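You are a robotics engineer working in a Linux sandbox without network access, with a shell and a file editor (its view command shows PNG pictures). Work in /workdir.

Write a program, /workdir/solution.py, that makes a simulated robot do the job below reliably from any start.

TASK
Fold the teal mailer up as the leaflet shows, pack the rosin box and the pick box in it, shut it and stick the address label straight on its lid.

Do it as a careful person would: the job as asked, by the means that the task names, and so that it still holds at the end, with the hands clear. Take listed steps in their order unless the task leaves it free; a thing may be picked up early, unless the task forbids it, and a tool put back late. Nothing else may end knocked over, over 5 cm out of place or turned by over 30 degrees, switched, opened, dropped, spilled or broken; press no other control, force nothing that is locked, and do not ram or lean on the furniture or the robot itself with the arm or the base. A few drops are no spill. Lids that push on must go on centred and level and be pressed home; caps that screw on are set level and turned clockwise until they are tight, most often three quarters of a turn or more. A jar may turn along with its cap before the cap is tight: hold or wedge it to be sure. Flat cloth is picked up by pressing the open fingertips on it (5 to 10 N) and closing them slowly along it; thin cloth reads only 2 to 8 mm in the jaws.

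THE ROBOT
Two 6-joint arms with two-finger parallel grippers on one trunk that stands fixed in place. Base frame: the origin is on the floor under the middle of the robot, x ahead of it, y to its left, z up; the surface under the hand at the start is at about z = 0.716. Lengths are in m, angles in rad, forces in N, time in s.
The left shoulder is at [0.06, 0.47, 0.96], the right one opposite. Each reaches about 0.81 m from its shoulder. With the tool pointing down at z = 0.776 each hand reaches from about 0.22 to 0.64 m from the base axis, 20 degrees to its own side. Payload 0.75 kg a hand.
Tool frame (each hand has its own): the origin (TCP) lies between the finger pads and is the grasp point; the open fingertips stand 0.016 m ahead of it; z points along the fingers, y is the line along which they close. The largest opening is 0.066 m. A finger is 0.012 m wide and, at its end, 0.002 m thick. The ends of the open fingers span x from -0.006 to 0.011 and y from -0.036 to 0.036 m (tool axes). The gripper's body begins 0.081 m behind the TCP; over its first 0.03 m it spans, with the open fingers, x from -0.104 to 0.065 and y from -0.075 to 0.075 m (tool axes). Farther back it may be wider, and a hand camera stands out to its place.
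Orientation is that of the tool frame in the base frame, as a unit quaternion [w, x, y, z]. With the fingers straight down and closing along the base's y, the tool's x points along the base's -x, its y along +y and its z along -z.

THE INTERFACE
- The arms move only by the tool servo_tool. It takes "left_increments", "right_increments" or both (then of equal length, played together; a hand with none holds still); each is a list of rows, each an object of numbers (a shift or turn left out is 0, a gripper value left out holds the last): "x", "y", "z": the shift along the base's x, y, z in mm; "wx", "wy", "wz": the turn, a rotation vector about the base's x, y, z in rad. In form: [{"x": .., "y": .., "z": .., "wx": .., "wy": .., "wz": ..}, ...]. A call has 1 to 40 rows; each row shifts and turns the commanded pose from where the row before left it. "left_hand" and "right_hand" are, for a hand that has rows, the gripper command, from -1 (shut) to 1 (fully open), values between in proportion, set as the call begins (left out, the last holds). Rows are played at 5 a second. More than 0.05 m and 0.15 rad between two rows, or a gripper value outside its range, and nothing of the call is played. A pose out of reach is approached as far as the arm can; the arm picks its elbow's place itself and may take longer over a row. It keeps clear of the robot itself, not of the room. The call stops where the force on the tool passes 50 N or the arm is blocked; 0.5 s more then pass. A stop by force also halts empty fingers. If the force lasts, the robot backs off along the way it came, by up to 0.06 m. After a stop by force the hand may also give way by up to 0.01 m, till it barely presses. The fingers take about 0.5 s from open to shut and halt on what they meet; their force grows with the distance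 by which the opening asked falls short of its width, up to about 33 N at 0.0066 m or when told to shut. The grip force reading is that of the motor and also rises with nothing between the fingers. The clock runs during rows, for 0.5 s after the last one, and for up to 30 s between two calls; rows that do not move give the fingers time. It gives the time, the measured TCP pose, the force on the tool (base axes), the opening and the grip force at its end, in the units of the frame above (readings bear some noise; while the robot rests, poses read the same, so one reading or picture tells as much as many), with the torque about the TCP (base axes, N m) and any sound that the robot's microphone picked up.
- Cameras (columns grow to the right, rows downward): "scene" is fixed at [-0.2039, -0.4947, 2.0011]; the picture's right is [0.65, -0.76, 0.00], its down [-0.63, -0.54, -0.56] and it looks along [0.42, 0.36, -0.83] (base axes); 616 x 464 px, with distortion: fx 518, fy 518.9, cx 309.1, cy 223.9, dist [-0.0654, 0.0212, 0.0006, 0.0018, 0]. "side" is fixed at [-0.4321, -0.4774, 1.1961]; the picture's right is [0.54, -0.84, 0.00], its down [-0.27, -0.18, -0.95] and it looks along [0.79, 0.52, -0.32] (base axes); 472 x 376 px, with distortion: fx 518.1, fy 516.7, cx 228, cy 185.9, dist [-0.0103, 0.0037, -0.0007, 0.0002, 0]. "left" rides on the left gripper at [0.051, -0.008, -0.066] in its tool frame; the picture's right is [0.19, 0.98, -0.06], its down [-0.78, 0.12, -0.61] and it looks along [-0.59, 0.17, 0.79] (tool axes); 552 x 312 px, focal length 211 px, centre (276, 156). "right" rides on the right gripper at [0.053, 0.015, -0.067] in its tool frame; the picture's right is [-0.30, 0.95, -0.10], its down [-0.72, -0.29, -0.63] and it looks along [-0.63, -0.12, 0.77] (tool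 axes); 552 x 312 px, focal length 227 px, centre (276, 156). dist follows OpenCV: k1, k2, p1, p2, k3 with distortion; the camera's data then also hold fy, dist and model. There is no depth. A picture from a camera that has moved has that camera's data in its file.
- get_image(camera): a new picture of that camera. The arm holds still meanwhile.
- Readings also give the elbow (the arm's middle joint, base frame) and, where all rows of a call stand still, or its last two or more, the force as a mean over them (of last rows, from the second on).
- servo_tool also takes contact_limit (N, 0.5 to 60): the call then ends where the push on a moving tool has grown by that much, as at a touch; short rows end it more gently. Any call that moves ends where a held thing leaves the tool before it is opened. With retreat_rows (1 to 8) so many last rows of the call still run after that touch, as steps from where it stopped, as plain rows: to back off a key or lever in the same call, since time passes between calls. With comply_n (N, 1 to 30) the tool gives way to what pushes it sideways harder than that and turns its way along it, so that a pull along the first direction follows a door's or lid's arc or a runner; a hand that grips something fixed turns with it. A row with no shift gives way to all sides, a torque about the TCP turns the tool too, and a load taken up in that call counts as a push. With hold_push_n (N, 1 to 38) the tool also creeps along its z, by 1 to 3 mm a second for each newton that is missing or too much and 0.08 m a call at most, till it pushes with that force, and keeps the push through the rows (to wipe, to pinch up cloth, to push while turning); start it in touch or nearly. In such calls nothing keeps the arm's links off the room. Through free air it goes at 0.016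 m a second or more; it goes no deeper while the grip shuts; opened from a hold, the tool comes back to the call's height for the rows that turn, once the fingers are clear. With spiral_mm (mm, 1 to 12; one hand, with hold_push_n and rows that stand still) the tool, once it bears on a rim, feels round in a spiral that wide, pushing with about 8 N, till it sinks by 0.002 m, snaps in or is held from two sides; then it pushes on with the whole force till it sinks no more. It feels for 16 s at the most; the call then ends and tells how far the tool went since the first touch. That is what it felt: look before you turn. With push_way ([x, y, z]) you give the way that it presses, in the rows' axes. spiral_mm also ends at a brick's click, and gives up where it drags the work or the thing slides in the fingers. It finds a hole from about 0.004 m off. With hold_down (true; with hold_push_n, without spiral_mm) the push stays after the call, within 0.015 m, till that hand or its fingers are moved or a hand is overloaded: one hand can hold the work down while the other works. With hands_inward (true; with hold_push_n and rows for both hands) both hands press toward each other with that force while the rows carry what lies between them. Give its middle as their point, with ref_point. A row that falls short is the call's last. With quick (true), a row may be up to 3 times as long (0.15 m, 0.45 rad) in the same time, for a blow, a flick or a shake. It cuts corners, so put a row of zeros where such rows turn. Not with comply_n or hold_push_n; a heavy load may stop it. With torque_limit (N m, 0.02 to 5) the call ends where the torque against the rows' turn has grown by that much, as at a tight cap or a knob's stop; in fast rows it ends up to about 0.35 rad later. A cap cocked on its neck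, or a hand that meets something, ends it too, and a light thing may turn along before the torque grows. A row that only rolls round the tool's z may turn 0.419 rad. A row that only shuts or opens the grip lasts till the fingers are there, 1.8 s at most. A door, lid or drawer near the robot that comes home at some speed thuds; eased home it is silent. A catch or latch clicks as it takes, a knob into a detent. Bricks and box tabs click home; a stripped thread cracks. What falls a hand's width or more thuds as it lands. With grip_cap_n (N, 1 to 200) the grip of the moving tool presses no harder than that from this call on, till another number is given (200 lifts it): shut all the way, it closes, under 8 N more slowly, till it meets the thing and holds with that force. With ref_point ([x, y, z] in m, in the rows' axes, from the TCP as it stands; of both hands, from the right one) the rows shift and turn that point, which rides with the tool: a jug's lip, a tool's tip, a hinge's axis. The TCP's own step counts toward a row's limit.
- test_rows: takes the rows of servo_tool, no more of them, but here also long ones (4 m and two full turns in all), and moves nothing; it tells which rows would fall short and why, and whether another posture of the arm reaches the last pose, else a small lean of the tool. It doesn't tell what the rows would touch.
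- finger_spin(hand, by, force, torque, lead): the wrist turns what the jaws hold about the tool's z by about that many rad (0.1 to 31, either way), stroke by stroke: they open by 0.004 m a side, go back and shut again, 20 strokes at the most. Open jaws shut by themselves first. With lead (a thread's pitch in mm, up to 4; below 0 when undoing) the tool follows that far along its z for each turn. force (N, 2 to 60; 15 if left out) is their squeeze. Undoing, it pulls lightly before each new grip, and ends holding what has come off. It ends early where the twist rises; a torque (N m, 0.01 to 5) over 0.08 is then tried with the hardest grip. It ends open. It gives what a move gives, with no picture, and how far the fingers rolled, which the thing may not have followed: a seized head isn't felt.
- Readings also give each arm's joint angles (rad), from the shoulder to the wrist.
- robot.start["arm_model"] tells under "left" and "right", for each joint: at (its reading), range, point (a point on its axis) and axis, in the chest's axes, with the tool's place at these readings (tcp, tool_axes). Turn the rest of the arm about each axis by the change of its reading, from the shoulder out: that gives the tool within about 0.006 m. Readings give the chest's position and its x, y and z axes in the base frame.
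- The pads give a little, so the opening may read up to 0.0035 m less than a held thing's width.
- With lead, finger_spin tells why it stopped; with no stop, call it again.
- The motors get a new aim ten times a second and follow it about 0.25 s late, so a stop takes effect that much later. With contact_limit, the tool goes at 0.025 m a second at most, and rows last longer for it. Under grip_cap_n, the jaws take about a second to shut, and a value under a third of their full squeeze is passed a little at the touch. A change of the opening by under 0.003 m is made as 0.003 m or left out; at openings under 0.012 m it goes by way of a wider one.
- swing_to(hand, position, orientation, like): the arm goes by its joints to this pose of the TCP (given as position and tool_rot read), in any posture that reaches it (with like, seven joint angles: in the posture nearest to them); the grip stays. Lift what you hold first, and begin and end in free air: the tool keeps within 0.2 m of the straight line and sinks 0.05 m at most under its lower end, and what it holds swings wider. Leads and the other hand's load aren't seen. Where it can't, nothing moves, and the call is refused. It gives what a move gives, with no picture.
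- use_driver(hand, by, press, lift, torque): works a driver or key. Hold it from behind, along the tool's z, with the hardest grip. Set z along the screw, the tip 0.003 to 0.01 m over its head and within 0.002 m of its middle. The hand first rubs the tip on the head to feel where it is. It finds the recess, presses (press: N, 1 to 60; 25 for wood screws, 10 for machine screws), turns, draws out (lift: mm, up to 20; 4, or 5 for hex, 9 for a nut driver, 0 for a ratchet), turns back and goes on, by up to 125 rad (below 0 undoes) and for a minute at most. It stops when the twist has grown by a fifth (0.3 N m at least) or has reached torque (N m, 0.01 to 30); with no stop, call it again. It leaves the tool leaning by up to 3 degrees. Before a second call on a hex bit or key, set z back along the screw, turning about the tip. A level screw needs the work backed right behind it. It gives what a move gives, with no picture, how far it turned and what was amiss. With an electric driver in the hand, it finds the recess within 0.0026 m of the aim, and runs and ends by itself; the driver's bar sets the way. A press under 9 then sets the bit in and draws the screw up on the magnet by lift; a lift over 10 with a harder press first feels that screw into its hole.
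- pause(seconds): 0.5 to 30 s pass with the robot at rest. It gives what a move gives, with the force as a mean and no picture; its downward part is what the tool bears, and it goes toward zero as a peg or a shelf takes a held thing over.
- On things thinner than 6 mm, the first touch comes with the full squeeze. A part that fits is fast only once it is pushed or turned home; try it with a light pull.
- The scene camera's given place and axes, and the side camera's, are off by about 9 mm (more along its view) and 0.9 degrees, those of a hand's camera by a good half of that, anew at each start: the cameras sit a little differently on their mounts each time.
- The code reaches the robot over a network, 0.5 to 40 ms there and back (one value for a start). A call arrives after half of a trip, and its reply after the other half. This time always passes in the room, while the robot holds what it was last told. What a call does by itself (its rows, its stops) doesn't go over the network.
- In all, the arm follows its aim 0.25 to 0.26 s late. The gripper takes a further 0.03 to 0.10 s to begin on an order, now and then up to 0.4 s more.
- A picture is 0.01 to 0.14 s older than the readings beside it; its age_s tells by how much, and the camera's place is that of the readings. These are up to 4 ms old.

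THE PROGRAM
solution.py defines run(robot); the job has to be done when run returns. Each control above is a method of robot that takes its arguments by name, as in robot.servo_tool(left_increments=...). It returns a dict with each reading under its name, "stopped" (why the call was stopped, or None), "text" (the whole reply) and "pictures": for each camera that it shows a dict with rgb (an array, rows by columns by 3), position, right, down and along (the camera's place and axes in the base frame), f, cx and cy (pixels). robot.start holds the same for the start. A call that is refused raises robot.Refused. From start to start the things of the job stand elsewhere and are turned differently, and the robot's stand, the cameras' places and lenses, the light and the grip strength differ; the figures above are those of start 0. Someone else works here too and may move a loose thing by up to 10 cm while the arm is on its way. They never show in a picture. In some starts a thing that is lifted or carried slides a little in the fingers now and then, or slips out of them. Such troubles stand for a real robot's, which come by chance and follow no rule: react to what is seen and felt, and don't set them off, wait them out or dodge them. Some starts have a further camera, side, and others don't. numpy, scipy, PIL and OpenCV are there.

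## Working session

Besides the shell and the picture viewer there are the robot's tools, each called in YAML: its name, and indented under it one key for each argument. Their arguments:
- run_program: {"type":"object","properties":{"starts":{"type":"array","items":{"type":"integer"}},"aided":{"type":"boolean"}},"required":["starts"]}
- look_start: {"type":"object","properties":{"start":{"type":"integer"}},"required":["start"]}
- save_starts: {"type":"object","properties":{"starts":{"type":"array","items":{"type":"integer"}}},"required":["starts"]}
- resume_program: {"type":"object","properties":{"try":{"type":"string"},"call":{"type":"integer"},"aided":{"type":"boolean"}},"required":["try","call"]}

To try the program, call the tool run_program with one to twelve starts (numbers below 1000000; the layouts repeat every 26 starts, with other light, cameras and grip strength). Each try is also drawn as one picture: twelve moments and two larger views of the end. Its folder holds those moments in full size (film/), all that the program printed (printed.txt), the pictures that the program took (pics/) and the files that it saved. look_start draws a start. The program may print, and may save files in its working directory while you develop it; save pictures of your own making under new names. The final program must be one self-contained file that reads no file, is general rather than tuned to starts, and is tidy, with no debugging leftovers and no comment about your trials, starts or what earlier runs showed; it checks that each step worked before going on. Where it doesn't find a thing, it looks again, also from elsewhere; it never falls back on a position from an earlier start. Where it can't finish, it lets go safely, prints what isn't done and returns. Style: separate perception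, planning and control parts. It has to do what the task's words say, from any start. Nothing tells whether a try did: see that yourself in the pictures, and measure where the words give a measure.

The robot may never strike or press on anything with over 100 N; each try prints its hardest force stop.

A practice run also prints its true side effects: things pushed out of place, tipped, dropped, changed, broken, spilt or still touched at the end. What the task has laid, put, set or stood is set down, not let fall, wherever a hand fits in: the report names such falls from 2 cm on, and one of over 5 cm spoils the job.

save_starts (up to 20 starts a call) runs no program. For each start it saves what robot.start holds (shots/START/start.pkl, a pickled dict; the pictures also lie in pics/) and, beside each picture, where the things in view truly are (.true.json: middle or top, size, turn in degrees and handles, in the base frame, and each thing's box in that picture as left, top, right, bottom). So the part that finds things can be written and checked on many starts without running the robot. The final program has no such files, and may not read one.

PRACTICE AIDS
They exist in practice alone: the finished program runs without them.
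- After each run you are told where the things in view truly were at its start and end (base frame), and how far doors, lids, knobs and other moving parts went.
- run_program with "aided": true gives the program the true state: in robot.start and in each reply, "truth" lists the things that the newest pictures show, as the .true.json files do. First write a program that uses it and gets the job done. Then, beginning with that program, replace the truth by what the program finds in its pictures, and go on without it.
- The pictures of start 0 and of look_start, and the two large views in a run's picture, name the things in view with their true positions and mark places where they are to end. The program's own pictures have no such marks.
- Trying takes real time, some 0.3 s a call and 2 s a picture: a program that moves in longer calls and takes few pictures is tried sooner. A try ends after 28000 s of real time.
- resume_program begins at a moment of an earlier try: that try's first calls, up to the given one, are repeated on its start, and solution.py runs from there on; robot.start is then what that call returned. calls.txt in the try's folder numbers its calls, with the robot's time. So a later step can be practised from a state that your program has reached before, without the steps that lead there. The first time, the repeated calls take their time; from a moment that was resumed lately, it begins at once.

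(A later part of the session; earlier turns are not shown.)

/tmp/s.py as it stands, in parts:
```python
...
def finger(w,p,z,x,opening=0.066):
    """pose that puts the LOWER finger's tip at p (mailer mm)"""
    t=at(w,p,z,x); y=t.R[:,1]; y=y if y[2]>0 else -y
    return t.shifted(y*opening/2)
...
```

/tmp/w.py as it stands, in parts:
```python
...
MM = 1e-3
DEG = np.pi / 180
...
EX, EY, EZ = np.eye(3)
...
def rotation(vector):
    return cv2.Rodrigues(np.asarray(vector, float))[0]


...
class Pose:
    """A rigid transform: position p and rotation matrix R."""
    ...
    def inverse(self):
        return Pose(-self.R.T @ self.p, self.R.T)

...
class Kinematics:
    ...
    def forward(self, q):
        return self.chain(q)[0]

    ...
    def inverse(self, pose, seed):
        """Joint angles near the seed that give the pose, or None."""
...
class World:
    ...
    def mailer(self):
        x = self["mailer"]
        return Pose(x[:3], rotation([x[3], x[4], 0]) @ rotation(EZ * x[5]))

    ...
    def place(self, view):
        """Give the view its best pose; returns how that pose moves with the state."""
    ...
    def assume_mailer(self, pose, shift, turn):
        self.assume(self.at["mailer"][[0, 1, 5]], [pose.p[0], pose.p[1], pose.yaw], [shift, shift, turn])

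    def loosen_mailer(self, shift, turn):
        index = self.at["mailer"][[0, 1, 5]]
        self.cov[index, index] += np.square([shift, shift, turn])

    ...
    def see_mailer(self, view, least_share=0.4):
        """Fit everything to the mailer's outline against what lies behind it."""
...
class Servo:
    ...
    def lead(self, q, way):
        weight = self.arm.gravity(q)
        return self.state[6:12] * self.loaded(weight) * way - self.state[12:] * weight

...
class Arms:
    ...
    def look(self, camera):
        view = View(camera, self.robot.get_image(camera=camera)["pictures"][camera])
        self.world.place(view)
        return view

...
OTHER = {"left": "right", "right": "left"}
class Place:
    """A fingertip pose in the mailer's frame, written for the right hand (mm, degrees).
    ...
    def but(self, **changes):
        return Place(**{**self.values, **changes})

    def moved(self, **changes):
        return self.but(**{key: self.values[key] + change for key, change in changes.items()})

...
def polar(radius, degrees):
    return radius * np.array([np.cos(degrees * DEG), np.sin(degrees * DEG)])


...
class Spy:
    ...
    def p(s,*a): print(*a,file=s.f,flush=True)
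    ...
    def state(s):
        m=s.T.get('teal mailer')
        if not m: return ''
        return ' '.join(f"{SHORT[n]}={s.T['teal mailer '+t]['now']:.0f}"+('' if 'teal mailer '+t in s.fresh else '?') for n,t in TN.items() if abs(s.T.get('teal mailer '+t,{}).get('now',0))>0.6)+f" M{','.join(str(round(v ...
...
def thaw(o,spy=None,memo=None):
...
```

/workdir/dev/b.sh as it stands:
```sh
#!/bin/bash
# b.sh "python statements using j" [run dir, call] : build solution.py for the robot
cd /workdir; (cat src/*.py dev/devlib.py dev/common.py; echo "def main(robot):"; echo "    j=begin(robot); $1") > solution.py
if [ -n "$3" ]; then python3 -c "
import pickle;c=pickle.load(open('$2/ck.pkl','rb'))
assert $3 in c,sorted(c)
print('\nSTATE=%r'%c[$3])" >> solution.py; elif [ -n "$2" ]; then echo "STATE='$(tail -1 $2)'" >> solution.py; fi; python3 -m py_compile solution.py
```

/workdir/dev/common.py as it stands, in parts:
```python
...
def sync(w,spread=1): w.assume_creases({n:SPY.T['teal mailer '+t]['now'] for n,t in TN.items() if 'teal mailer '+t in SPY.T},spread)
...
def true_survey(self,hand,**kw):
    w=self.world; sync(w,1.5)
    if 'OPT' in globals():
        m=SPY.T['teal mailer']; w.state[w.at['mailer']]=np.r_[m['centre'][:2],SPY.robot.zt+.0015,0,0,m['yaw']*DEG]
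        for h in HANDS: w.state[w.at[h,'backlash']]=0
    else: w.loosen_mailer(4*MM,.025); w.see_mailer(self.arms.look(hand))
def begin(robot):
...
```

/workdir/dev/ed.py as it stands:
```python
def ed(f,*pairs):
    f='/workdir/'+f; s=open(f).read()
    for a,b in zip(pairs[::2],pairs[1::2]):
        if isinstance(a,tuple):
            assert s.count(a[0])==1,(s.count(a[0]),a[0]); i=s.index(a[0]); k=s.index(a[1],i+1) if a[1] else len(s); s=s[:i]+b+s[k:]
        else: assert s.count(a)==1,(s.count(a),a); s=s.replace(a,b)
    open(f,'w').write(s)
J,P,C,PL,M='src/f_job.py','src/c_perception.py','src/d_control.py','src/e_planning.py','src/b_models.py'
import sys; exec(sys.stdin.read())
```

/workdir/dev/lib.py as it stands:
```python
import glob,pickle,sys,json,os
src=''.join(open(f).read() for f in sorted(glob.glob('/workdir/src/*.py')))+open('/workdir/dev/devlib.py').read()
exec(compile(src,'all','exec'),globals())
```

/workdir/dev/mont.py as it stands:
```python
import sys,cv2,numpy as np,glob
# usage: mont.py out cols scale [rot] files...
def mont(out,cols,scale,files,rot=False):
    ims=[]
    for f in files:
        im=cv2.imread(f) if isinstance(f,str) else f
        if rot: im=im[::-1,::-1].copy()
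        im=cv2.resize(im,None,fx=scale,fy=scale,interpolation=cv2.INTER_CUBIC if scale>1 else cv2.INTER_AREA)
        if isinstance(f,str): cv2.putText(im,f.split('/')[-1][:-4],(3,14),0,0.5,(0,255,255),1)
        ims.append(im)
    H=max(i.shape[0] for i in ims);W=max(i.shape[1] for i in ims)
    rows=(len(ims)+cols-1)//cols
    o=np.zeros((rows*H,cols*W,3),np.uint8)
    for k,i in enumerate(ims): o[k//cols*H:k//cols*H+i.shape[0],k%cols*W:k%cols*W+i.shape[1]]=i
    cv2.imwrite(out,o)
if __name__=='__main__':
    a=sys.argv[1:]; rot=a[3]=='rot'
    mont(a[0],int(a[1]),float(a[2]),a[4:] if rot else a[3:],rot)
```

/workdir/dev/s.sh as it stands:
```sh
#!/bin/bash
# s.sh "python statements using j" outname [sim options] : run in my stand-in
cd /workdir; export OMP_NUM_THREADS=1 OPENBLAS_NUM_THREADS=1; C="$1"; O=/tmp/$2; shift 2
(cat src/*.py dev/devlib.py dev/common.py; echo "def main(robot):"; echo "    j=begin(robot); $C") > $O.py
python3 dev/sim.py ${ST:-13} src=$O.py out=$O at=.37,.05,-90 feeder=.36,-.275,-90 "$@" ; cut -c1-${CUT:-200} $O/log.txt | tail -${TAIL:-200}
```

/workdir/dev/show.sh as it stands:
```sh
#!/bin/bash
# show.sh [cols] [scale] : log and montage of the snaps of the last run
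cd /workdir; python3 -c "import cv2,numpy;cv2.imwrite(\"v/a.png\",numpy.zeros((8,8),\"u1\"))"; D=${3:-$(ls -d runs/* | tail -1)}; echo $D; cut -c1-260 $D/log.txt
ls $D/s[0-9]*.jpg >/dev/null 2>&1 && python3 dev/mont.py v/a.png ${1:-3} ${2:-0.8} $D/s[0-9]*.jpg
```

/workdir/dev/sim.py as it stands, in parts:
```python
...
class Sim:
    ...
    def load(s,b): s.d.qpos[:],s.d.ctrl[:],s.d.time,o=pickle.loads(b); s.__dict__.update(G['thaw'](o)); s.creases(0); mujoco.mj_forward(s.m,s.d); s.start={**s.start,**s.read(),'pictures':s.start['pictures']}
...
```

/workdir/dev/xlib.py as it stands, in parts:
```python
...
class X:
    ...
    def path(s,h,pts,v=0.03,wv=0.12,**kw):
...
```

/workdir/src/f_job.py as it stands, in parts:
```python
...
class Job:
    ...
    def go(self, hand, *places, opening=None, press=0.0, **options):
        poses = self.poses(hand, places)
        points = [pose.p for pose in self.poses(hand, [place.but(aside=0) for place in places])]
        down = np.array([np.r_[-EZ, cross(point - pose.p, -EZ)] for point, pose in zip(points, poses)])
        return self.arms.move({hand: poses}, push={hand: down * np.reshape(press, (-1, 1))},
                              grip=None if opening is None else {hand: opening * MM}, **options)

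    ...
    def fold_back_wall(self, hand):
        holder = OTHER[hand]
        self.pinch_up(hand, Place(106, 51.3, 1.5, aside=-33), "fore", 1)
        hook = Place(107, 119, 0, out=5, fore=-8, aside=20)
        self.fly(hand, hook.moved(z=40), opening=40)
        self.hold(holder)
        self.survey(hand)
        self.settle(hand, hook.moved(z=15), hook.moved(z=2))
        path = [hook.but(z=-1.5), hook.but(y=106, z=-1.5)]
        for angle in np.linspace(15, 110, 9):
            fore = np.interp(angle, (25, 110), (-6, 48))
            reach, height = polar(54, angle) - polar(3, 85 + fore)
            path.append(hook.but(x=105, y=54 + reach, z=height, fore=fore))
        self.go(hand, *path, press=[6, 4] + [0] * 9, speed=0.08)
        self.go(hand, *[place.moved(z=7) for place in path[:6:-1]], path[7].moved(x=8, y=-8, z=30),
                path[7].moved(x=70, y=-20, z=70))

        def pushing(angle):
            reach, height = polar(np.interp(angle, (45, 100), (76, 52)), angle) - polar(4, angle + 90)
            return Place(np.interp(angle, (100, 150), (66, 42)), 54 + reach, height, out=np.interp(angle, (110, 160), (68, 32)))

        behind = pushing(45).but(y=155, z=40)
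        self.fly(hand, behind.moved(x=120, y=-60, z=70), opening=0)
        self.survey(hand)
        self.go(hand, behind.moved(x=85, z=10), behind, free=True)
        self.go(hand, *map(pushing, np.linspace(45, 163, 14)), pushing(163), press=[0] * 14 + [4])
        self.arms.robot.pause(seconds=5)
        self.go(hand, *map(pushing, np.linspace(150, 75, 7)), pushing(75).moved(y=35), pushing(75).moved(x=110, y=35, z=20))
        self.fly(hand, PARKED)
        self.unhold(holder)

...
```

```bash
cd /workdir; cat dev/ft.py; python3 dev/ft.py runs/029_start13 right 54 56 59 60 83;  python3 dev/ft.py runs/029_start13 left 58 59; python3 dev/mont.py v/a.png 2 0.62 runs/029_start13/o056_left.jpg runs/029_start13/o062_left.jpg
```

```text
from lib import *
c=pickle.load(open(sys.argv[1]+'/ck.pkl','rb')); h=sys.argv[2]
for n in map(int,sys.argv[3:]):
    if n not in c: continue
    w=thaw(pickle.loads(zlib.decompress(base64.b64decode(c[n])))[2]).world; t=w.mailer.inverse()*w.tip(h); o=w.opening[h]/2
    print(n,(t([[0,-o,0],[0,o,0]])*1e3).round(1).tolist(),'axis',(t.R[:,2]/DEG).round(1))
54 [[146.2, 31.2, 12.3], [146.1, -28.2, 12.4]] axis [-39.7   0.  -41.3]
56 [[149.4, 34.9, 5.4], [147.8, -25.5, 5.2]] axis [-39.4   1.1 -41.6]
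59 [[148.2, 33.8, 5.6], [146.7, -26.3, 5.2]] axis [-39.2   1.3 -41.8]
60 [[148.3, 33.8, 5.5], [146.7, -26.3, 5.2]] axis [-39.2   1.3 -41.8]
83 [[145.2, 28.3, 5.3], [144.5, -31.8, 4.8]] axis [-39.3   0.8 -41.7]
58 [[-107.2, 78.9, 6.8], [-107.3, 118.4, 1.2]] axis [  5.   -8.  -56.5]
59 [[-116.2, 22.3, 21.8], [-117.8, 49.3, 52.5]] axis [  3.3  43.  -37.7]
```

View /workdir/v/a.png

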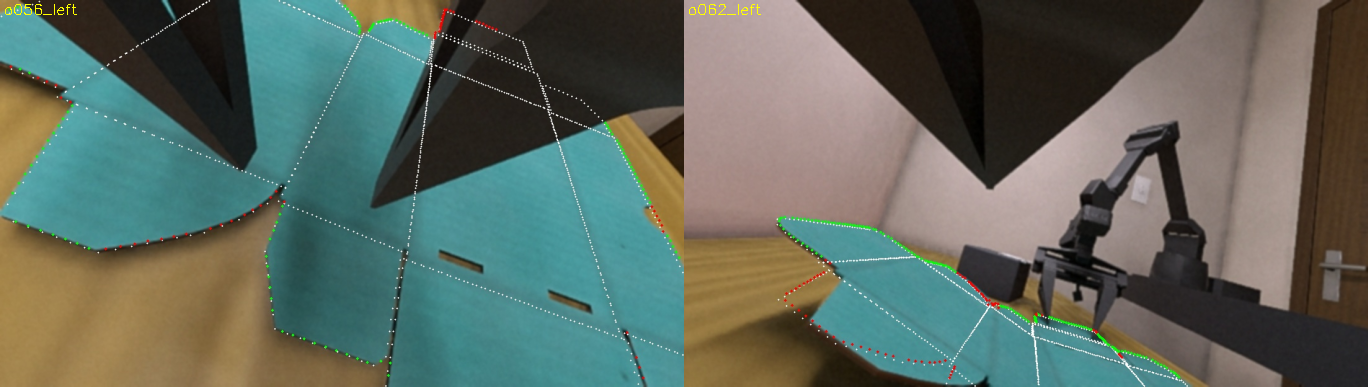

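```bash
cd /workdir
python3 dev/mont.py v/a.png 2 0.62 runs/028_start13/o146_left.jpg runs/026_start13/o114_left.jpg; python3 - <<'E'
import cv2,numpy as np
a=cv2.imread('/workdir/v/a.png'); s=cv2.imread('/workdir/runs/028_start13/s162_scene.jpg'); t=cv2.imread('/workdir/runs/028_start13/s163_side.jpg')
b=np.zeros((464,a.shape[1],3),'u1'); b[:,:616]=s; b[:376,620:620+472]=t; cv2.imwrite('/workdir/v/a.png',np.vstack([a,b]))
E
```

```text
(no output)
```

View /workdir/v/a.png

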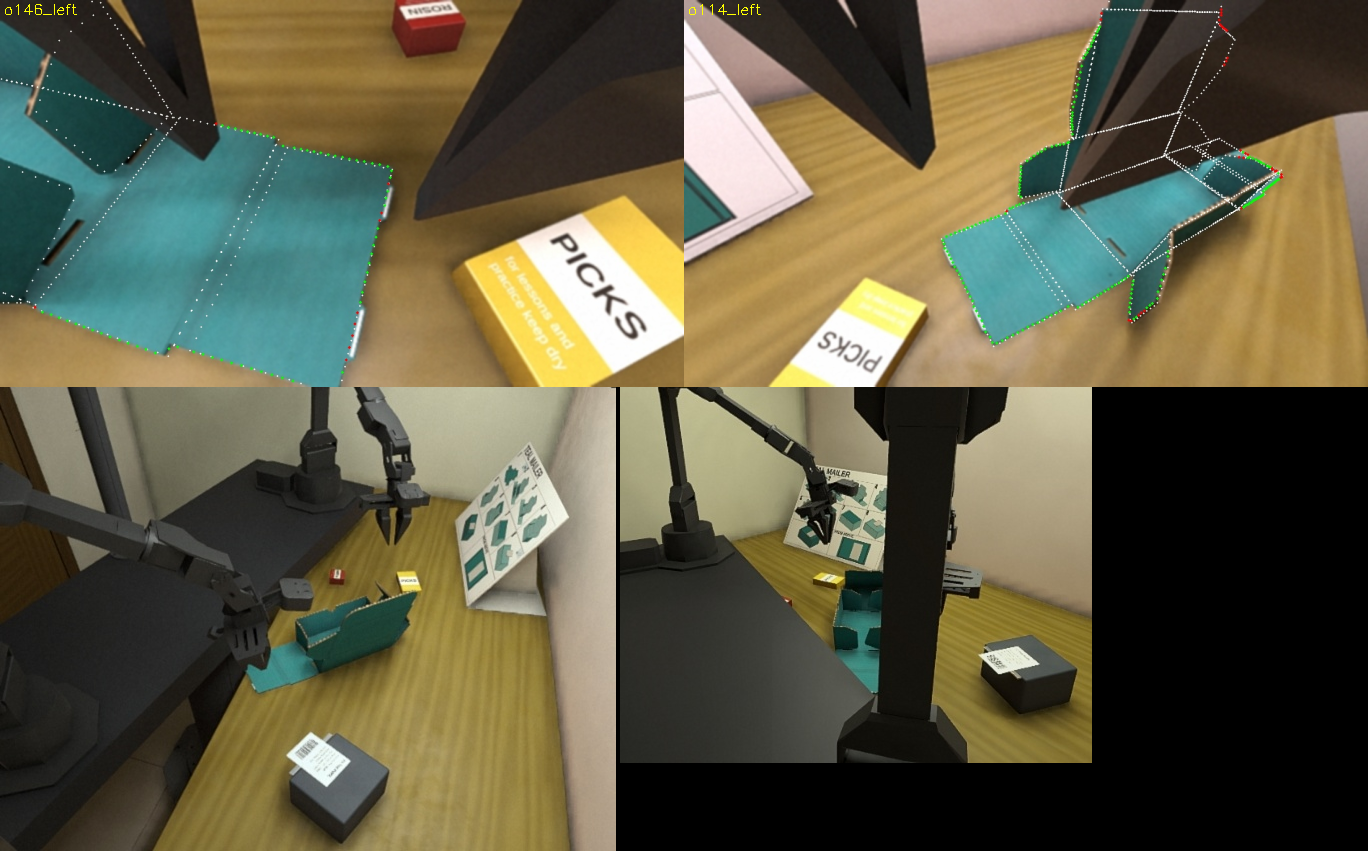

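```bash
cd /workdir; python3 dev/ed.py <<'E'
ed('dev/common.py',"    else: w.loosen_mailer(4*MM,.025); w.see_mailer(self.arms.look(hand))","""    else:
        vs=[self.arms.look(c) for c in('scene',OTHER[hand],hand)]; sync(w,1.5); m=SPY.T['teal mailer']; SPY.p('   true',SPY.state().replace('?',''))
        w.assume_mailer(Pose(np.add(m['centre'],[.002,0,0]),rotation(EZ*m['yaw']*DEG)),3*MM,.015); w.see_mailer(vs[2])""")
ed(J,('        for angle in np.linspace(15, 110','        self.go(hand, *path, press=[6, 4] + [0] * 9'),'''        for angle in np.linspace(15, 105, 9):
            fore = np.interp(angle, (35, 105), (-6, 45))
            reach, height = polar(59, angle) - polar(np.interp(angle, (30, 60), (3, 5)), 85 + fore)
            path.append(hook.but(x=105, y=47 + reach, z=height, fore=fore))
''','[0] * 9, speed=0.08','[0] * 9',
'Place(np.interp(angle, (100, 150), (66, 42)), 54 + reach, height, out=np.interp(angle, (110, 160), (68, 32)))','Place(np.interp(angle, (100, 150), (66, 50)), 54 + reach, height, out=np.interp(angle, (130, 160), (66, 48)))',
'(45, 100), (76, 52)','(45, 110), (90, 58)','pushing(45).but(y=155, z=40)','pushing(45).but(y=180, z=32, out=64)',
'self.go(hand, *map(pushing, np.linspace(45, 163, 14)), pushing(163), press=[0] * 14 + [4])','self.go(hand, behind.but(y=155, z=58), *map(pushing, np.linspace(45, 163, 14)), pushing(163), press=[0] * 15 + [4])')
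E
dev/s.sh "j.fold_back_wall('right');j.fold_front_wall('right')" w | grep -v '|$' | grep  '^1[4-9]\|^2[01]\|END'
```

```text
sim 103s real 16s calls 40 END front=82 back=82 lid=-16 LFE=-39 LBE=-41 LT=2 RFE=-39 RBE=-32 RT=2 RW=23 M369,49,727/-90
14 R 107,26,44 e2,5,5 | back=94 LFE=1 RBE=39 M366,49,728/-90 {L:LO23 R:RBE5 R:table17}
15 R 175,28,115 | back=38 lid=-2 RBE=16 RT=1 M366,49,728/-91 {L:LO15 R:RBE3}
16 R 186,120,103 w0.0 | {L:LO15}
17 R 66,180,32 F8,-14,6 | back=41 RW=2 {L:LO15 R:RW0}
18 R 53,7,22 e3,8,2 | front=1 back=160 lid=-14 LFE=2 LBE=-80 LT=3 RBE=-59 RT=2 RW=24 M366,49,727/-91 {!R.rail:RW12 L:LO15 R:back16 R:lid5 R:RBE1 R:RW3}
19 pause ['']
20 R 176,113,94 e0,0,2 | back=82 lid=-15 LBE=-43 LT=4 RBE=-32 M365,49,727/-91 {!R.rail:RW0 L:LO15 R:back4 R:lid1 R:RBE1 R:RW1}
21 R 230,-40,150 | {L:LO15}
```

```bash
cd /workdir; python3 dev/ed.py <<'E'
ed(J,'Place(np.interp(angle, (100, 150), (66, 50)), 54 + reach, height, out=np.interp(angle, (130, 160), (66, 48)))','Place(np.interp(angle, (45, 110), (66, 71)), 54 + reach, height, out=np.interp(angle, (130, 160), (66, 58)))',
'(45, 110), (90, 58)','(45, 110), (90, 63)')
E
dev/s.sh "j.fold_back_wall('right');j.fold_front_wall('right')" w | grep -v '|$' | grep  '^1[8-9]\|^2[01]\|END'
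dev/b.sh "j.fold_back_wall('left');j.survey('left');j.fold_front_wall('left'); j.survey('left')" runs/019_start13 43
```

```text
sim 102s real 17s calls 40 END front=82 back=82 LFE=-39 LBE=-42 LT=2 RFE=-39 RBE=-17 RT=2 RW=6 M368,49,727/-90
18 R 70,-2,27 e-1,3,4 | back=160 lid=7 LFE=2 LBE=-79 RBE=-36 RT=2 RW=6 M366,49,727/-91 {L:LO15 R:back6 R:lid2 R:RBE2 R:RW2}
19 pause ['']
20 R 178,113,96 e0,0,2 | back=82 LBE=-43 RBE=-17 M365,48,727/-91 {L:LO15 R:back4 R:RBE1 R:RW1}
21 R 230,-40,150 | {L:LO15}
```

resume_program:
  try: "019_start13"
  call: 43
  aided: true

```text
start 13: the program ran to its end; ended at 140 s after 40 calls; force stops 0; side effects: the hand isn't clear of kit mailer; picture: runs/030_start13/film.png
truly, at the start (base frame, m): teal mailer middle [0.331, 0.014, 0.727], turned -101.0 degrees; rosin box middle [0.228, 0.272, 0.736], turned -67.0 degrees; teal mailer inside top [0.335, 0.013, 0.729], turned -101.0 degrees; pick box middle [0.398, 0.339, 0.735], turned 32.0 degrees; address label middle [0.462, -0.254, 0.801], turned -101.0 degrees; teal mailer right outer wall middle [0.308, -0.109, 0.727], turned to -0.0 degrees (shut 90.0, open 0.0); teal mailer right wall top middle [0.301, -0.143, 0.727], turned to 0.0 degrees (shut 90.0, open 0.0); teal mailer right back ear middle [0.393, -0.113, 0.727], turned to 0.0 degrees (shut 90.0, open 0.0); teal mailer right inner wall middle [0.295, -0.177, 0.727], turned to 0.0 degrees (shut 90.0, open 0.0); teal mailer right front ear middle [0.227, -0.082, 0.727], turned to -0.0 degrees (shut 90.0, open 0.0); teal mailer back wall middle [0.415, -0.002, 0.727], turned to -0.0 degrees (shut 90.0, open 0.0); teal mailer right lid wing middle [0.478, -0.12, 0.727], turned to 0.0 degrees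 (shut 90.0, open 0.0); teal mailer front wall middle [0.247, 0.03, 0.727], turned to 0.0 degrees (shut 90.0, open 0.0); teal mailer lid middle [0.497, -0.017, 0.727], turned to -0.0 degrees (shut 90.0, open 0.0); label feeder middle [0.502, -0.262, 0.763], turned -101.0 degrees; teal mailer left inner wall middle [0.366, 0.205, 0.727], turned to 0.0 degrees (shut 90.0, open 0.0)
truly, at the end (base frame, m): teal mailer middle [0.336, 0.045, 0.727], turned -80.0 degrees; rosin box middle [0.228, 0.272, 0.736], turned -67.0 degrees; teal mailer inside top [0.34, 0.046, 0.729], turned -80.0 degrees; pick box middle [0.398, 0.339, 0.735], turned 32.0 degrees; address label middle [0.462, -0.254, 0.801], turned -101.0 degrees; teal mailer left front ear middle [0.233, 0.142, 0.727], turned to 0.2 degrees (shut 90.0, open 0.0); teal mailer left outer wall middle [0.314, 0.168, 0.727], turned to 0.0 degrees (shut 90.0, open 0.0); teal mailer front wall middle [0.252, 0.03, 0.727], turned to 0.0 degrees (shut 90.0, open 0.0); teal mailer left wall top middle [0.308, 0.202, 0.727], turned to 1.1 degrees (shut 90.0, open 0.0); teal mailer left inner wall middle [0.302, 0.236, 0.728], turned to 1.1 degrees (shut 90.0, open 0.0); teal mailer left back ear middle [0.374, 0.167, 0.757], turned to 2.8 degrees (shut 90.0, open 0.0); teal mailer back wall middle [0.395, 0.055, 0.758], turned to 78.8 degrees (shut 90.0, open 0.0); teal mailer right inner wall middle [0.37, -0.146, 0.727], turned to -0.1 degrees (shut 90.0, open 0.0); teal mailer right lid wing middle [0.429, -0.046, 0.841], turned to -0.0 degrees (shut 90.0, open 0.0); teal mailer right wall top middle [0.364, -0.113, 0.727], turned to 0.1 degrees (shut 90.0, open 0.0); teal mailer left lid wing middle [0.406, 0.16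, 0.838], turned to -35.5 degrees (shut 90.0, open 0.0)
truly, parts that move: teal mailer right outer wall turns from 90 (shut) to 0 (open) degrees: -0 at the start, -0.1 to -0 on the way, -0 at the end; teal mailer right wall top turns from 90 (shut) to 0 (open) degrees: 0 at the start, 0 to 1 on the way, 0.1 at the end; teal mailer right back ear turns from 90 (shut) to 0 (open) degrees: 0 at the start, -8.1 to 1.2 on the way, -1.1 at the end; teal mailer right inner wall turns from 90 (shut) to 0 (open) degrees: 0 at the start, -0.5 to 0 on the way, -0.1 at the end; teal mailer right front ear turns from 90 (shut) to 0 (open) degrees: -0 at the start, -0 to 1.4 on the way, 1.4 at the end; teal mailer back wall turns from 90 (shut) to 0 (open) degrees: -0 at the start, -0 to 140.1 on the way, 78.8 at the end; teal mailer right lid wing turns from 90 (shut) to 0 (open) degrees: 0 at the start, 0 to 0 on the way, -0 at the end; teal mailer front wall turns from 90 (shut) to 0 (open) degrees: 0 at the start, 0 to 0 on the way, 0 at the end
```

```bash
cd /workdir; dev/show.sh 3 0.7 | grep -v '|$'
```

```text
runs/030_start13
44 L -105,84,32 w65.3 | M374,41,727/-92
   true  M374,41,727/-92
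47 see left 63 0.9 est [376.8  40.6 726.9] -91.8 dtip [-0.2 -1.2  0.3] 
50 L -106,85,1 e0,1,2 F-10,-14,24 w64.0 | M375,41,727/-92
53 L -110,76,13 e-4,0,1 w58.7 | back=22 LBE=11 M370,43,727/-91
54 L -106,79,73 w65.7 | back=3 M368,43,730/-91/tilt3
57 R 146,1,5 e0,1,2 F4,-4,38 | RT=1 M368,43,727/-91
   true back=3 RT=1 M368,43,727/-91
60 see left 104 0.64 est [370.6  42.5 726.9] -91.2 dtip [-0.9 -1.5  0.2] back=3
63 L -116,31,41 e-11,10,2 w40.9 | back=65 LBE=31 RFE=1 M350,47,727/-85
64 L -176,27,112 e-1,-2,-2 w39.9 | LBE=13
65 L -185,120,102 w0.0 | back=22
   true back=22 LBE=13 RFE=1 M350,47,727/-85
68 see left 124 0.73 est [352.5  47.  727. ] -85.4 dtip [-1.2 -1.9  0. ] back=22 LBE=13 RFE=1
69 L -69,187,34 e-3,7,2 | back=47 lid=-1 LW=-91 RBE=1 M351,47,727/-85
70 L -76,16,33 e-5,21,11 F-10,10,21 | back=139 LBE=-3 LT=1 LW=-46 RBE=-5 M343,46,727/-82
71 pause []
72 L -178,112,94 | back=79 LBE=3 LI=1 LW=-36 RBE=-1 M339,46,727/-81
74 R 186,0,93 | M336,45,727/-80
   true back=79 lid=-1 LBE=3 LT=1 LI=1 LW=-36 RFE=1 RBE=-1 M336,45,727/-80
78 see left 245 0.88 est [337.1  46.2 727.1] -80.2 dtip [ 1.5 -0.  -0.6] back=80 LBE=2 LW=-36 RFE=2 RBE=-1
   true back=79 lid=-1 LBE=3 LT=1 LI=1 LW=-36 RFE=1 RBE=-1 M336,45,727/-80
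82 see left 70 0.92 est [337.9  45.3 727. ] -80.1 dtip [1.  0.1 0.6] back=79 lid=-1 LBE=3 LW=-36 RFE=1
83 L -98,-83,16 e1,1,10 F-10,-1,13 w66.0 | left hand out of reach, approached as far as the arm can: row 3 (row 3: the arm would meet the robot's body; short by 0.004 m and 
EXC Trouble('a move was cut short') fold_front_wall>pinch_up>settle>reach>_move>move
   self.settle(hand, pivot.moved(z=5))
```

```bash
cd /workdir/dev; python3 - <<'E'
from lib import *
c=pickle.load(open('../runs/030_start13/ck.pkl','rb')); h='left'
for n in (62,63,64,69,71,72):
    j=thaw(pickle.loads(zlib.decompress(base64.b64decode(c[n])))[2]); w=j.world; s=j.arms.servos[h]; q=w.joints[h]
    aim=s.arm.inverse(s.command,q); r=j.arms.reading
    print(n,q.round(2),'aim-q-lead',((aim-q-s.lead(q,s.way))*1e3).round(),'way',s.way.round(1),'F',(w.mailer.R.T@r[h+'_contact_force']).round(),r[h+'_moment'])
print((s.state*1e3).round(1))
E
```

```text
62 [ 0.58  0.95  1.1   0.21  1.21 -1.07] aim-q-lead [-1. -4.  4.  3. -2. -7.] way [ 0.2 -0.8  1.  -1.  -1.   1. ] F [ 4.  7. -2.] [-0.03, 0.1, -0.01]
63 [ 0.97  0.56  2.07 -1.62  0.64  0.89] aim-q-lead [ 26.   2.   5. -18. -14.   2.] way [ 1.  1.  1. -1.  1.  1.] F [-8.  6.  7.] [-0.11, 0.06, 0.25]
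64 [ 0.68  0.25  2.02 -0.23  0.61 -0.71] aim-q-lead [-0. -2. -1. -2.  0.  3.] way [-1. -1.  1.  1.  1. -1.] F [ 3.  3. -1.] [-0.07, -0.09, 0.02]
69 [ 0.29  0.98  1.43  1.59  1.03 -2.31] aim-q-lead [10. -1.  5. -8.  1. -6.] way [ 1.  1. -1.  1. -1.  1.] F [-3. -3.  3.] [-0.08, 0.07, -0.11]
71 [ 0.51  0.66  2.16  2.08  0.91 -2.84] aim-q-lead [ 34.  30.  10. -19. -12.   1.] way [ 1.   1.   1.  -0.4 -1.  -1. ] F [-10.  10.  21.] [0.48, 0.42, -0.56]
72 [ 0.08  0.63  1.95  1.53  1.18 -2.54] aim-q-lead [ 0.  1.  1.  3. -1.  1.] way [-1. -1.  1. -1.  1. -1.] F [ 0.  5. -4.] [0.06, 0.01, 0.12]
[ 0.   0.   0.   0.   0.   0.   3.  18.2  8.5  3.3  3.5  3.9  0.   3.3  1.1  9.6  4.7  4.4]
```

```bash
cd /workdir; python3 dev/ed.py <<'E'
ed(J,('        for angle in np.linspace(15, 105','        self.go(hand, *path, press=[6, 4] + [0] * 9'),'''        for angle in np.linspace(15, 108, 9):
            fore = max(-6, angle - 68)
            reach, height = polar(61, angle) - polar(np.interp(angle, (45, 75), (2, 7)), 85 + fore)
            path.append(hook.but(x=105, y=47 + reach, z=height, fore=fore, out=np.interp(angle, (15, 60), (5, 22))))
''','fore=-8, aside=20)','fore=-6, aside=27)','hook.moved(z=40), opening=40','hook.moved(z=40), opening=54',
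'''*[place.moved(z=7) for place in path[:6:-1]], path[7].moved(x=8, y=-8, z=30),
                path[7].moved(x=70, y=-20, z=70))''','''*[place.moved(y=5, z=4) for place in path[:5:-1]], path[6].moved(x=8, y=5, z=30),
                path[6].moved(x=70, y=-20, z=70))''')
E
for mu in 1 1.4; do dev/s.sh "j.fold_back_wall('left')" w mu=$mu | grep -v '|$' | grep  '^1[4-9]\|^2[01]\|END'; done
```

```text
sim 21s real 1s calls 11 END back=1 lid=-2 LFE=1 LBE=7 LT=1 M368,50,727/-90
sim 21s real 1s calls 11 END back=1 lid=-2 LFE=1 LBE=7 LT=1 M368,50,727/-90
```

```bash
cd /workdir && tail -30 /tmp/w/log.txt && cat src/f_job.py
```

```text
1 L -230,-40,151 w66.0 R 231,-40,148 e1,0,-2 w66.0 | M370,50,727/-90
2 L -106,84,29 e0,-1,-2 |
3 L -105,84,7 |
4 L -106,84,1 F-1,-1,20 | {L:LO16}
5 L -106,85,1 F-10,-14,22 w65.5 | {L:LO18 L:table18}
6 L -106,84,0 F7,9,11 | {L:LO14 L:table22}
7 L -106,84,0 w61.9 | M371,50,727/-90 {L:LBE7 L:LO17 L:table7}
8 L -106,81,13 e0,4,0 F8,11,13 w60.6 | back=25 lid=-1 LFE=1 LBE=7 LO=1 M370,50,729/-90/tilt1 {L:LBE6 L:LO21}
9 L -105,80,74 w66.0 | back=1 lid=-2 LT=1 M368,50,727/-90 {L:LO12}
10 L -106,93,44 e1,1,1 w54.0 |
11 R 166,4,58 e20,4,45 w60.0 | FORCE STOP {!R.cam:label feeder41}
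EXC Trouble('a move was cut short') fold_back_wall>hold>fly>_move>move
   self.fly(hand, place.moved(x=40, z=90), place.moved(z=10), opening=opening)
# ======================================================================================
# The job
# ======================================================================================

PARKED = Place(230, -40, 150, out=10, fore=10, twist=45)
HOLD = Place(146, 0, 3, out=44)


class Job:
    def __init__(self, robot):
        self.world = World(robot.start)
        self.arms = Arms(robot, self.world)

    # ---- moving about the mailer -------------------------------------------------------

    def poses(self, hand, places):
        return [self.world.mailer * place.pose(hand) for place in places]

    def go(self, hand, *places, opening=None, press=0.0, **options):
        poses = self.poses(hand, places)
        points = [pose.p for pose in self.poses(hand, [place.but(aside=0) for place in places])]
        down = np.array([np.r_[-EZ, cross(point - pose.p, -EZ)] for point, pose in zip(points, poses)])
        return self.arms.move({hand: poses}, push={hand: down * np.reshape(press, (-1, 1))},
                              grip=None if opening is None else {hand: opening * MM}, **options)

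    def fly(self, hand, first, *places, opening=None):
        poses = self.poses(hand, (first, *places))
        self.arms.move({hand: self.arms.swing(hand, poses[0]) + poses[1:]}, speed=0.2, free=True,
                       grip=None if opening is None else {hand: opening * MM})

    def settle(self, hand, *places, within=1.5, opening=None):
        self.arms.reach({hand: self.poses(hand, places)}, within * MM,
                        grip=None if opening is None else {hand: opening * MM})

    def hold(self, hand, place=HOLD, force=20, opening=60):
        self.fly(hand, place.moved(x=40, z=90), place.moved(z=10), opening=opening)
        self.go(hand, place, place, press=[0, force], speed=0.04)

    def unhold(self, hand, place=HOLD):
        self.go(hand, place, place.moved(z=5), place.moved(x=40, z=90))
        self.fly(hand, PARKED)

    def survey(self, hand, **expected):
        pass

    def drag(self, goal):
        grip = Place(80, 10, 1.5, out=12, fore=5, twist=90)
        self.arms.move({hand: self.poses(hand, [grip.moved(x=30, z=80), grip.moved(z=10)]) for hand in HANDS},
                       grip=dict.fromkeys(HANDS, 0), free=True, speed=0.2)
        start = self.world.mailer
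        stations = [start] + [start.nudged(start.twist_to(goal) * share) for share in (0, 0.02, 0.25, 0.5, 0.75, 1)]
        paths = {hand: [station * grip.pose(hand) for station in stations] for hand in HANDS}
        self.arms.move(paths, speed=0.06, push={hand: [np.zeros(6)] + [np.r_[3 * unit(b.p - a.p) - 7 * EZ, 0, 0, 0] for a, b in zip(path, path[1:])]
                                                for hand, path in paths.items()})
        self.world.assume_mailer(goal, 6 * MM, 0.04)
        self.arms.move({hand: self.poses(hand, [grip, grip.moved(z=15), Place(160, 0, 130, out=20, twist=45)]) for hand in HANDS},
                       grip=dict.fromkeys(HANDS, 0))
        self.arms.move({hand: self.poses(hand, [Place(160, 0, 130, out=20, twist=45)]) for hand in HANDS},
                       grip=dict.fromkeys(HANDS, 0.066))

    # ---- folding -----------------------------------------------------------------------

    def point(self, hand, place):
        """Where the point of the hand that the place speaks of is now (mailer's frame, mm, as for the right hand)."""
        on_hand = place.pose(hand).inverse()(place.but(aside=0).pose(hand).p)
        return (self.world.mailer.inverse() * self.world.tip(hand))(on_hand) * [SIDE[hand], 1, 1] / MM

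    def pinch_up(self, hand, pivot, lean, way):
        """Raise a flat flap a little: one finger presses at the pivot, the other bites the flap's edge."""
        def leaning(angle, opening=66):
            return pivot.but(**{lean: way * angle}, aside=np.sign(pivot.values["aside"]) * opening / 2)

        self.fly(hand, pivot.moved(z=100), pivot.moved(z=30), opening=66)
        self.survey(hand)
        self.settle(hand, pivot.moved(z=5))
        self.go(hand, pivot, pivot, press=[0, 16], speed=0.03)
        card = self.point(hand, pivot)[2]
        self.go(hand, leaning(-4.2), press=16)
        table = self.point(hand, leaning(0, -66))[2]
        self.go(hand, leaning(np.clip((table - card) / 66 / DEG, -3.6, -1.5)), press=16)
        opening = self.arms.grip(hand, 0, grip_cap_n=9) / MM
        if not 54 < opening < 65:
            raise Trouble("the finger missed the flap's edge")
        pivot = pivot.moved(**{"y" if lean == "fore" else "x": -3 * way if lean == "fore" else -3})
        self.go(hand, *[leaning(angle, opening) for angle in (0, 4, 10, 16, 22)], press=20)
        self.go(hand, leaning(22), leaning(22), leaning(22).moved(z=5), leaning(22).moved(z=60),
                press=[8, 0, 0, 0], opening=66, grip_cap_n=200)

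    def fold_back_wall(self, hand):
        holder = OTHER[hand]
        self.pinch_up(hand, Place(106, 51.3, 1.5, aside=-33), "fore", 1)
        hook = Place(107, 119, 0, out=5, fore=-6, aside=27)
        self.fly(hand, hook.moved(z=40), opening=54)
        self.hold(holder)
        self.survey(hand)
        self.settle(hand, hook.moved(z=15), hook.moved(z=2))
        path = [hook.but(z=-1.5), hook.but(y=106, z=-1.5)]
        for angle in np.linspace(15, 108, 9):
            fore = max(-6, angle - 68)
            reach, height = polar(61, angle) - polar(np.interp(angle, (45, 75), (2, 7)), 85 + fore)
            path.append(hook.but(x=105, y=47 + reach, z=height, fore=fore, out=np.interp(angle, (15, 60), (5, 22))))
        self.go(hand, *path, press=[6, 4] + [0] * 9)
        self.go(hand, *[place.moved(y=5, z=4) for place in path[:5:-1]], path[6].moved(x=8, y=5, z=30),
                path[6].moved(x=70, y=-20, z=70))

        def pushing(angle):
            reach, height = polar(np.interp(angle, (45, 110), (90, 63)), angle) - polar(4, angle + 90)
            return Place(np.interp(angle, (45, 110), (66, 71)), 54 + reach, height, out=np.interp(angle, (130, 160), (66, 58)))

        behind = pushing(45).but(y=180, z=32, out=64)
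        self.fly(hand, behind.moved(x=120, y=-60, z=70), opening=0)
        self.survey(hand)
        self.go(hand, behind.moved(x=85, z=10), behind, free=True)
        self.go(hand, behind.but(y=155, z=58), *map(pushing, np.linspace(45, 163, 14)), pushing(163), press=[0] * 15 + [4])
        self.arms.robot.pause(seconds=5)
        self.go(hand, *map(pushing, np.linspace(150, 75, 7)), pushing(75).moved(y=35), pushing(75).moved(x=110, y=35, z=20))
        self.fly(hand, PARKED)
        self.unhold(holder)

    def fold_front_wall(self, hand):
        holder = OTHER[hand]
        self.pinch_up(hand, Place(99, -51.3, 1.5, aside=33), "fore", -1)
        hook = Place(25, -120, 60, out=15, fore=5, aside=-24)
        self.fly(hand, hook, opening=48)
        self.hold(holder)
        self.survey(hand)
        path = [hook.but(y=-122, z=-1.5, out=5), hook.but(y=-110, z=-1.5, out=5)]
        for angle in np.linspace(25, 160, 14):
            reach, height = polar(61, angle) - polar(13, max(angle, 60)) - polar(1.5, angle + 90)
            path.append(hook.but(y=-54 - reach, z=height, fore=np.interp(angle, (30, 150), (5, 30))))
        self.settle(hand, path[0].moved(z=20), path[0].moved(z=3))
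        self.go(hand, *path, path[-1], press=[6, 4] + [0] * 14 + [4], speed=0.1)
        self.arms.robot.pause(seconds=5)
        self.go(hand, *path[:8:-1], hook.but(y=-70, z=55), hook.but(y=-75, z=75), hook.but(x=100, y=-80, z=100), speed=0.15)
        self.unhold(holder)

    def fold_ears(self, hand):
        holder = OTHER[hand]
        self.survey(hand)
        self.hold(holder)
        for end in (1, -1):
            track = ((36, -26, 26, 50), (40, 0, 28, 52), (35, 22, 30, 54), (26, 36, 32, 56), (12, 41, 34, 58),
                     (-3, 38, 35, 60), (-16, 31, 36, 61), (-23, 19, 37, 62))
            path = [Place(90 + x, end * (54 - y), z, out=out, aside=-24 * end) for x, y, z, out in track]
            start = path[0].but(x=100, y=106 * end, aside=0)
            self.fly(hand, start.moved(x=55, z=100), start.moved(x=30, z=50), start, opening=0)
            self.go(hand, start.but(x=115, y=96 * end), path[0].but(aside=0), path[1].but(aside=0))
            self.go(hand, *path[2:], opening=48)
            pinch = path[-1].but(y=end * 50, aside=0)
            self.go(hand, pinch, pinch, pinch, opening=9)
            self.arms.robot.pause(seconds=2)
            self.go(hand, *path[:2:-1], path[3].moved(x=22, z=15), path[3].moved(x=30, z=85), opening=48)
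        self.fly(hand, PARKED)
        self.unhold(holder)

    def roll_side(self, hand, held):
        self.pinch_up(hand, Place(159, 0, 1.5, twist=-90, aside=33), "out", -1)
        hook = Place(227, 0, 3, out=4, fore=4, twist=-90, aside=-33)
        self.go(hand, hook.moved(z=45), opening=66, free=True)
        self.hold(OTHER[hand], held)
        self.survey(hand)
        self.go(hand, hook, free=True)
        curl = ((216, 4), (211, 22), (200, 45), (180, 73), (150, 92), (115, 104), (80, 104), (55, 92))
        self.go(hand, *[hook.but(x=x, z=z, fore=np.interp(x, (120, 200), (16, 4))) for x, z in curl])
        self.go(hand, hook.but(x=85, z=110, fore=16), hook.but(x=140, z=125, fore=16), hook.but(x=250, y=-20, z=130))
        top = Place(70, 22, 66, out=72)
        self.fly(hand, top.but(x=215, z=130), top.but(x=180, z=60), opening=14)
        self.go(hand, top.but(x=160, z=60), top.but(x=135, z=72), top.but(x=105, z=78), top.but(x=76, z=78), top.but(x=74, z=73),
                top, top, press=[0, 0, 0, 0, 2, 8, 18], speed=0.08)
        other = OTHER[hand]
        tuck = Place(-48, -5, 85, out=24, fore=21, twist=90)
        self.go(other, held, held.moved(z=5), held.moved(x=30, z=95))
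        self.fly(other, tuck.but(x=20, z=110), tuck, opening=0)
        self.go(other, tuck.but(z=55), tuck.but(x=-54, z=35), tuck.but(x=-68, z=20), tuck.but(x=-80, z=15))
        self.go(other, tuck.but(x=-85, z=14))
        self.go(other, tuck.but(x=-89, z=13))
        self.go(other, tuck.but(x=-93, z=12))
        self.go(other, tuck.but(x=-80, z=15), tuck.but(x=-50, z=30), tuck.but(x=-35, z=80), tuck.but(x=20, z=115))
        self.fly(other, PARKED)
        self.go(hand, top, top.moved(z=20), top.moved(x=80, z=50))
        self.fly(hand, PARKED)
```

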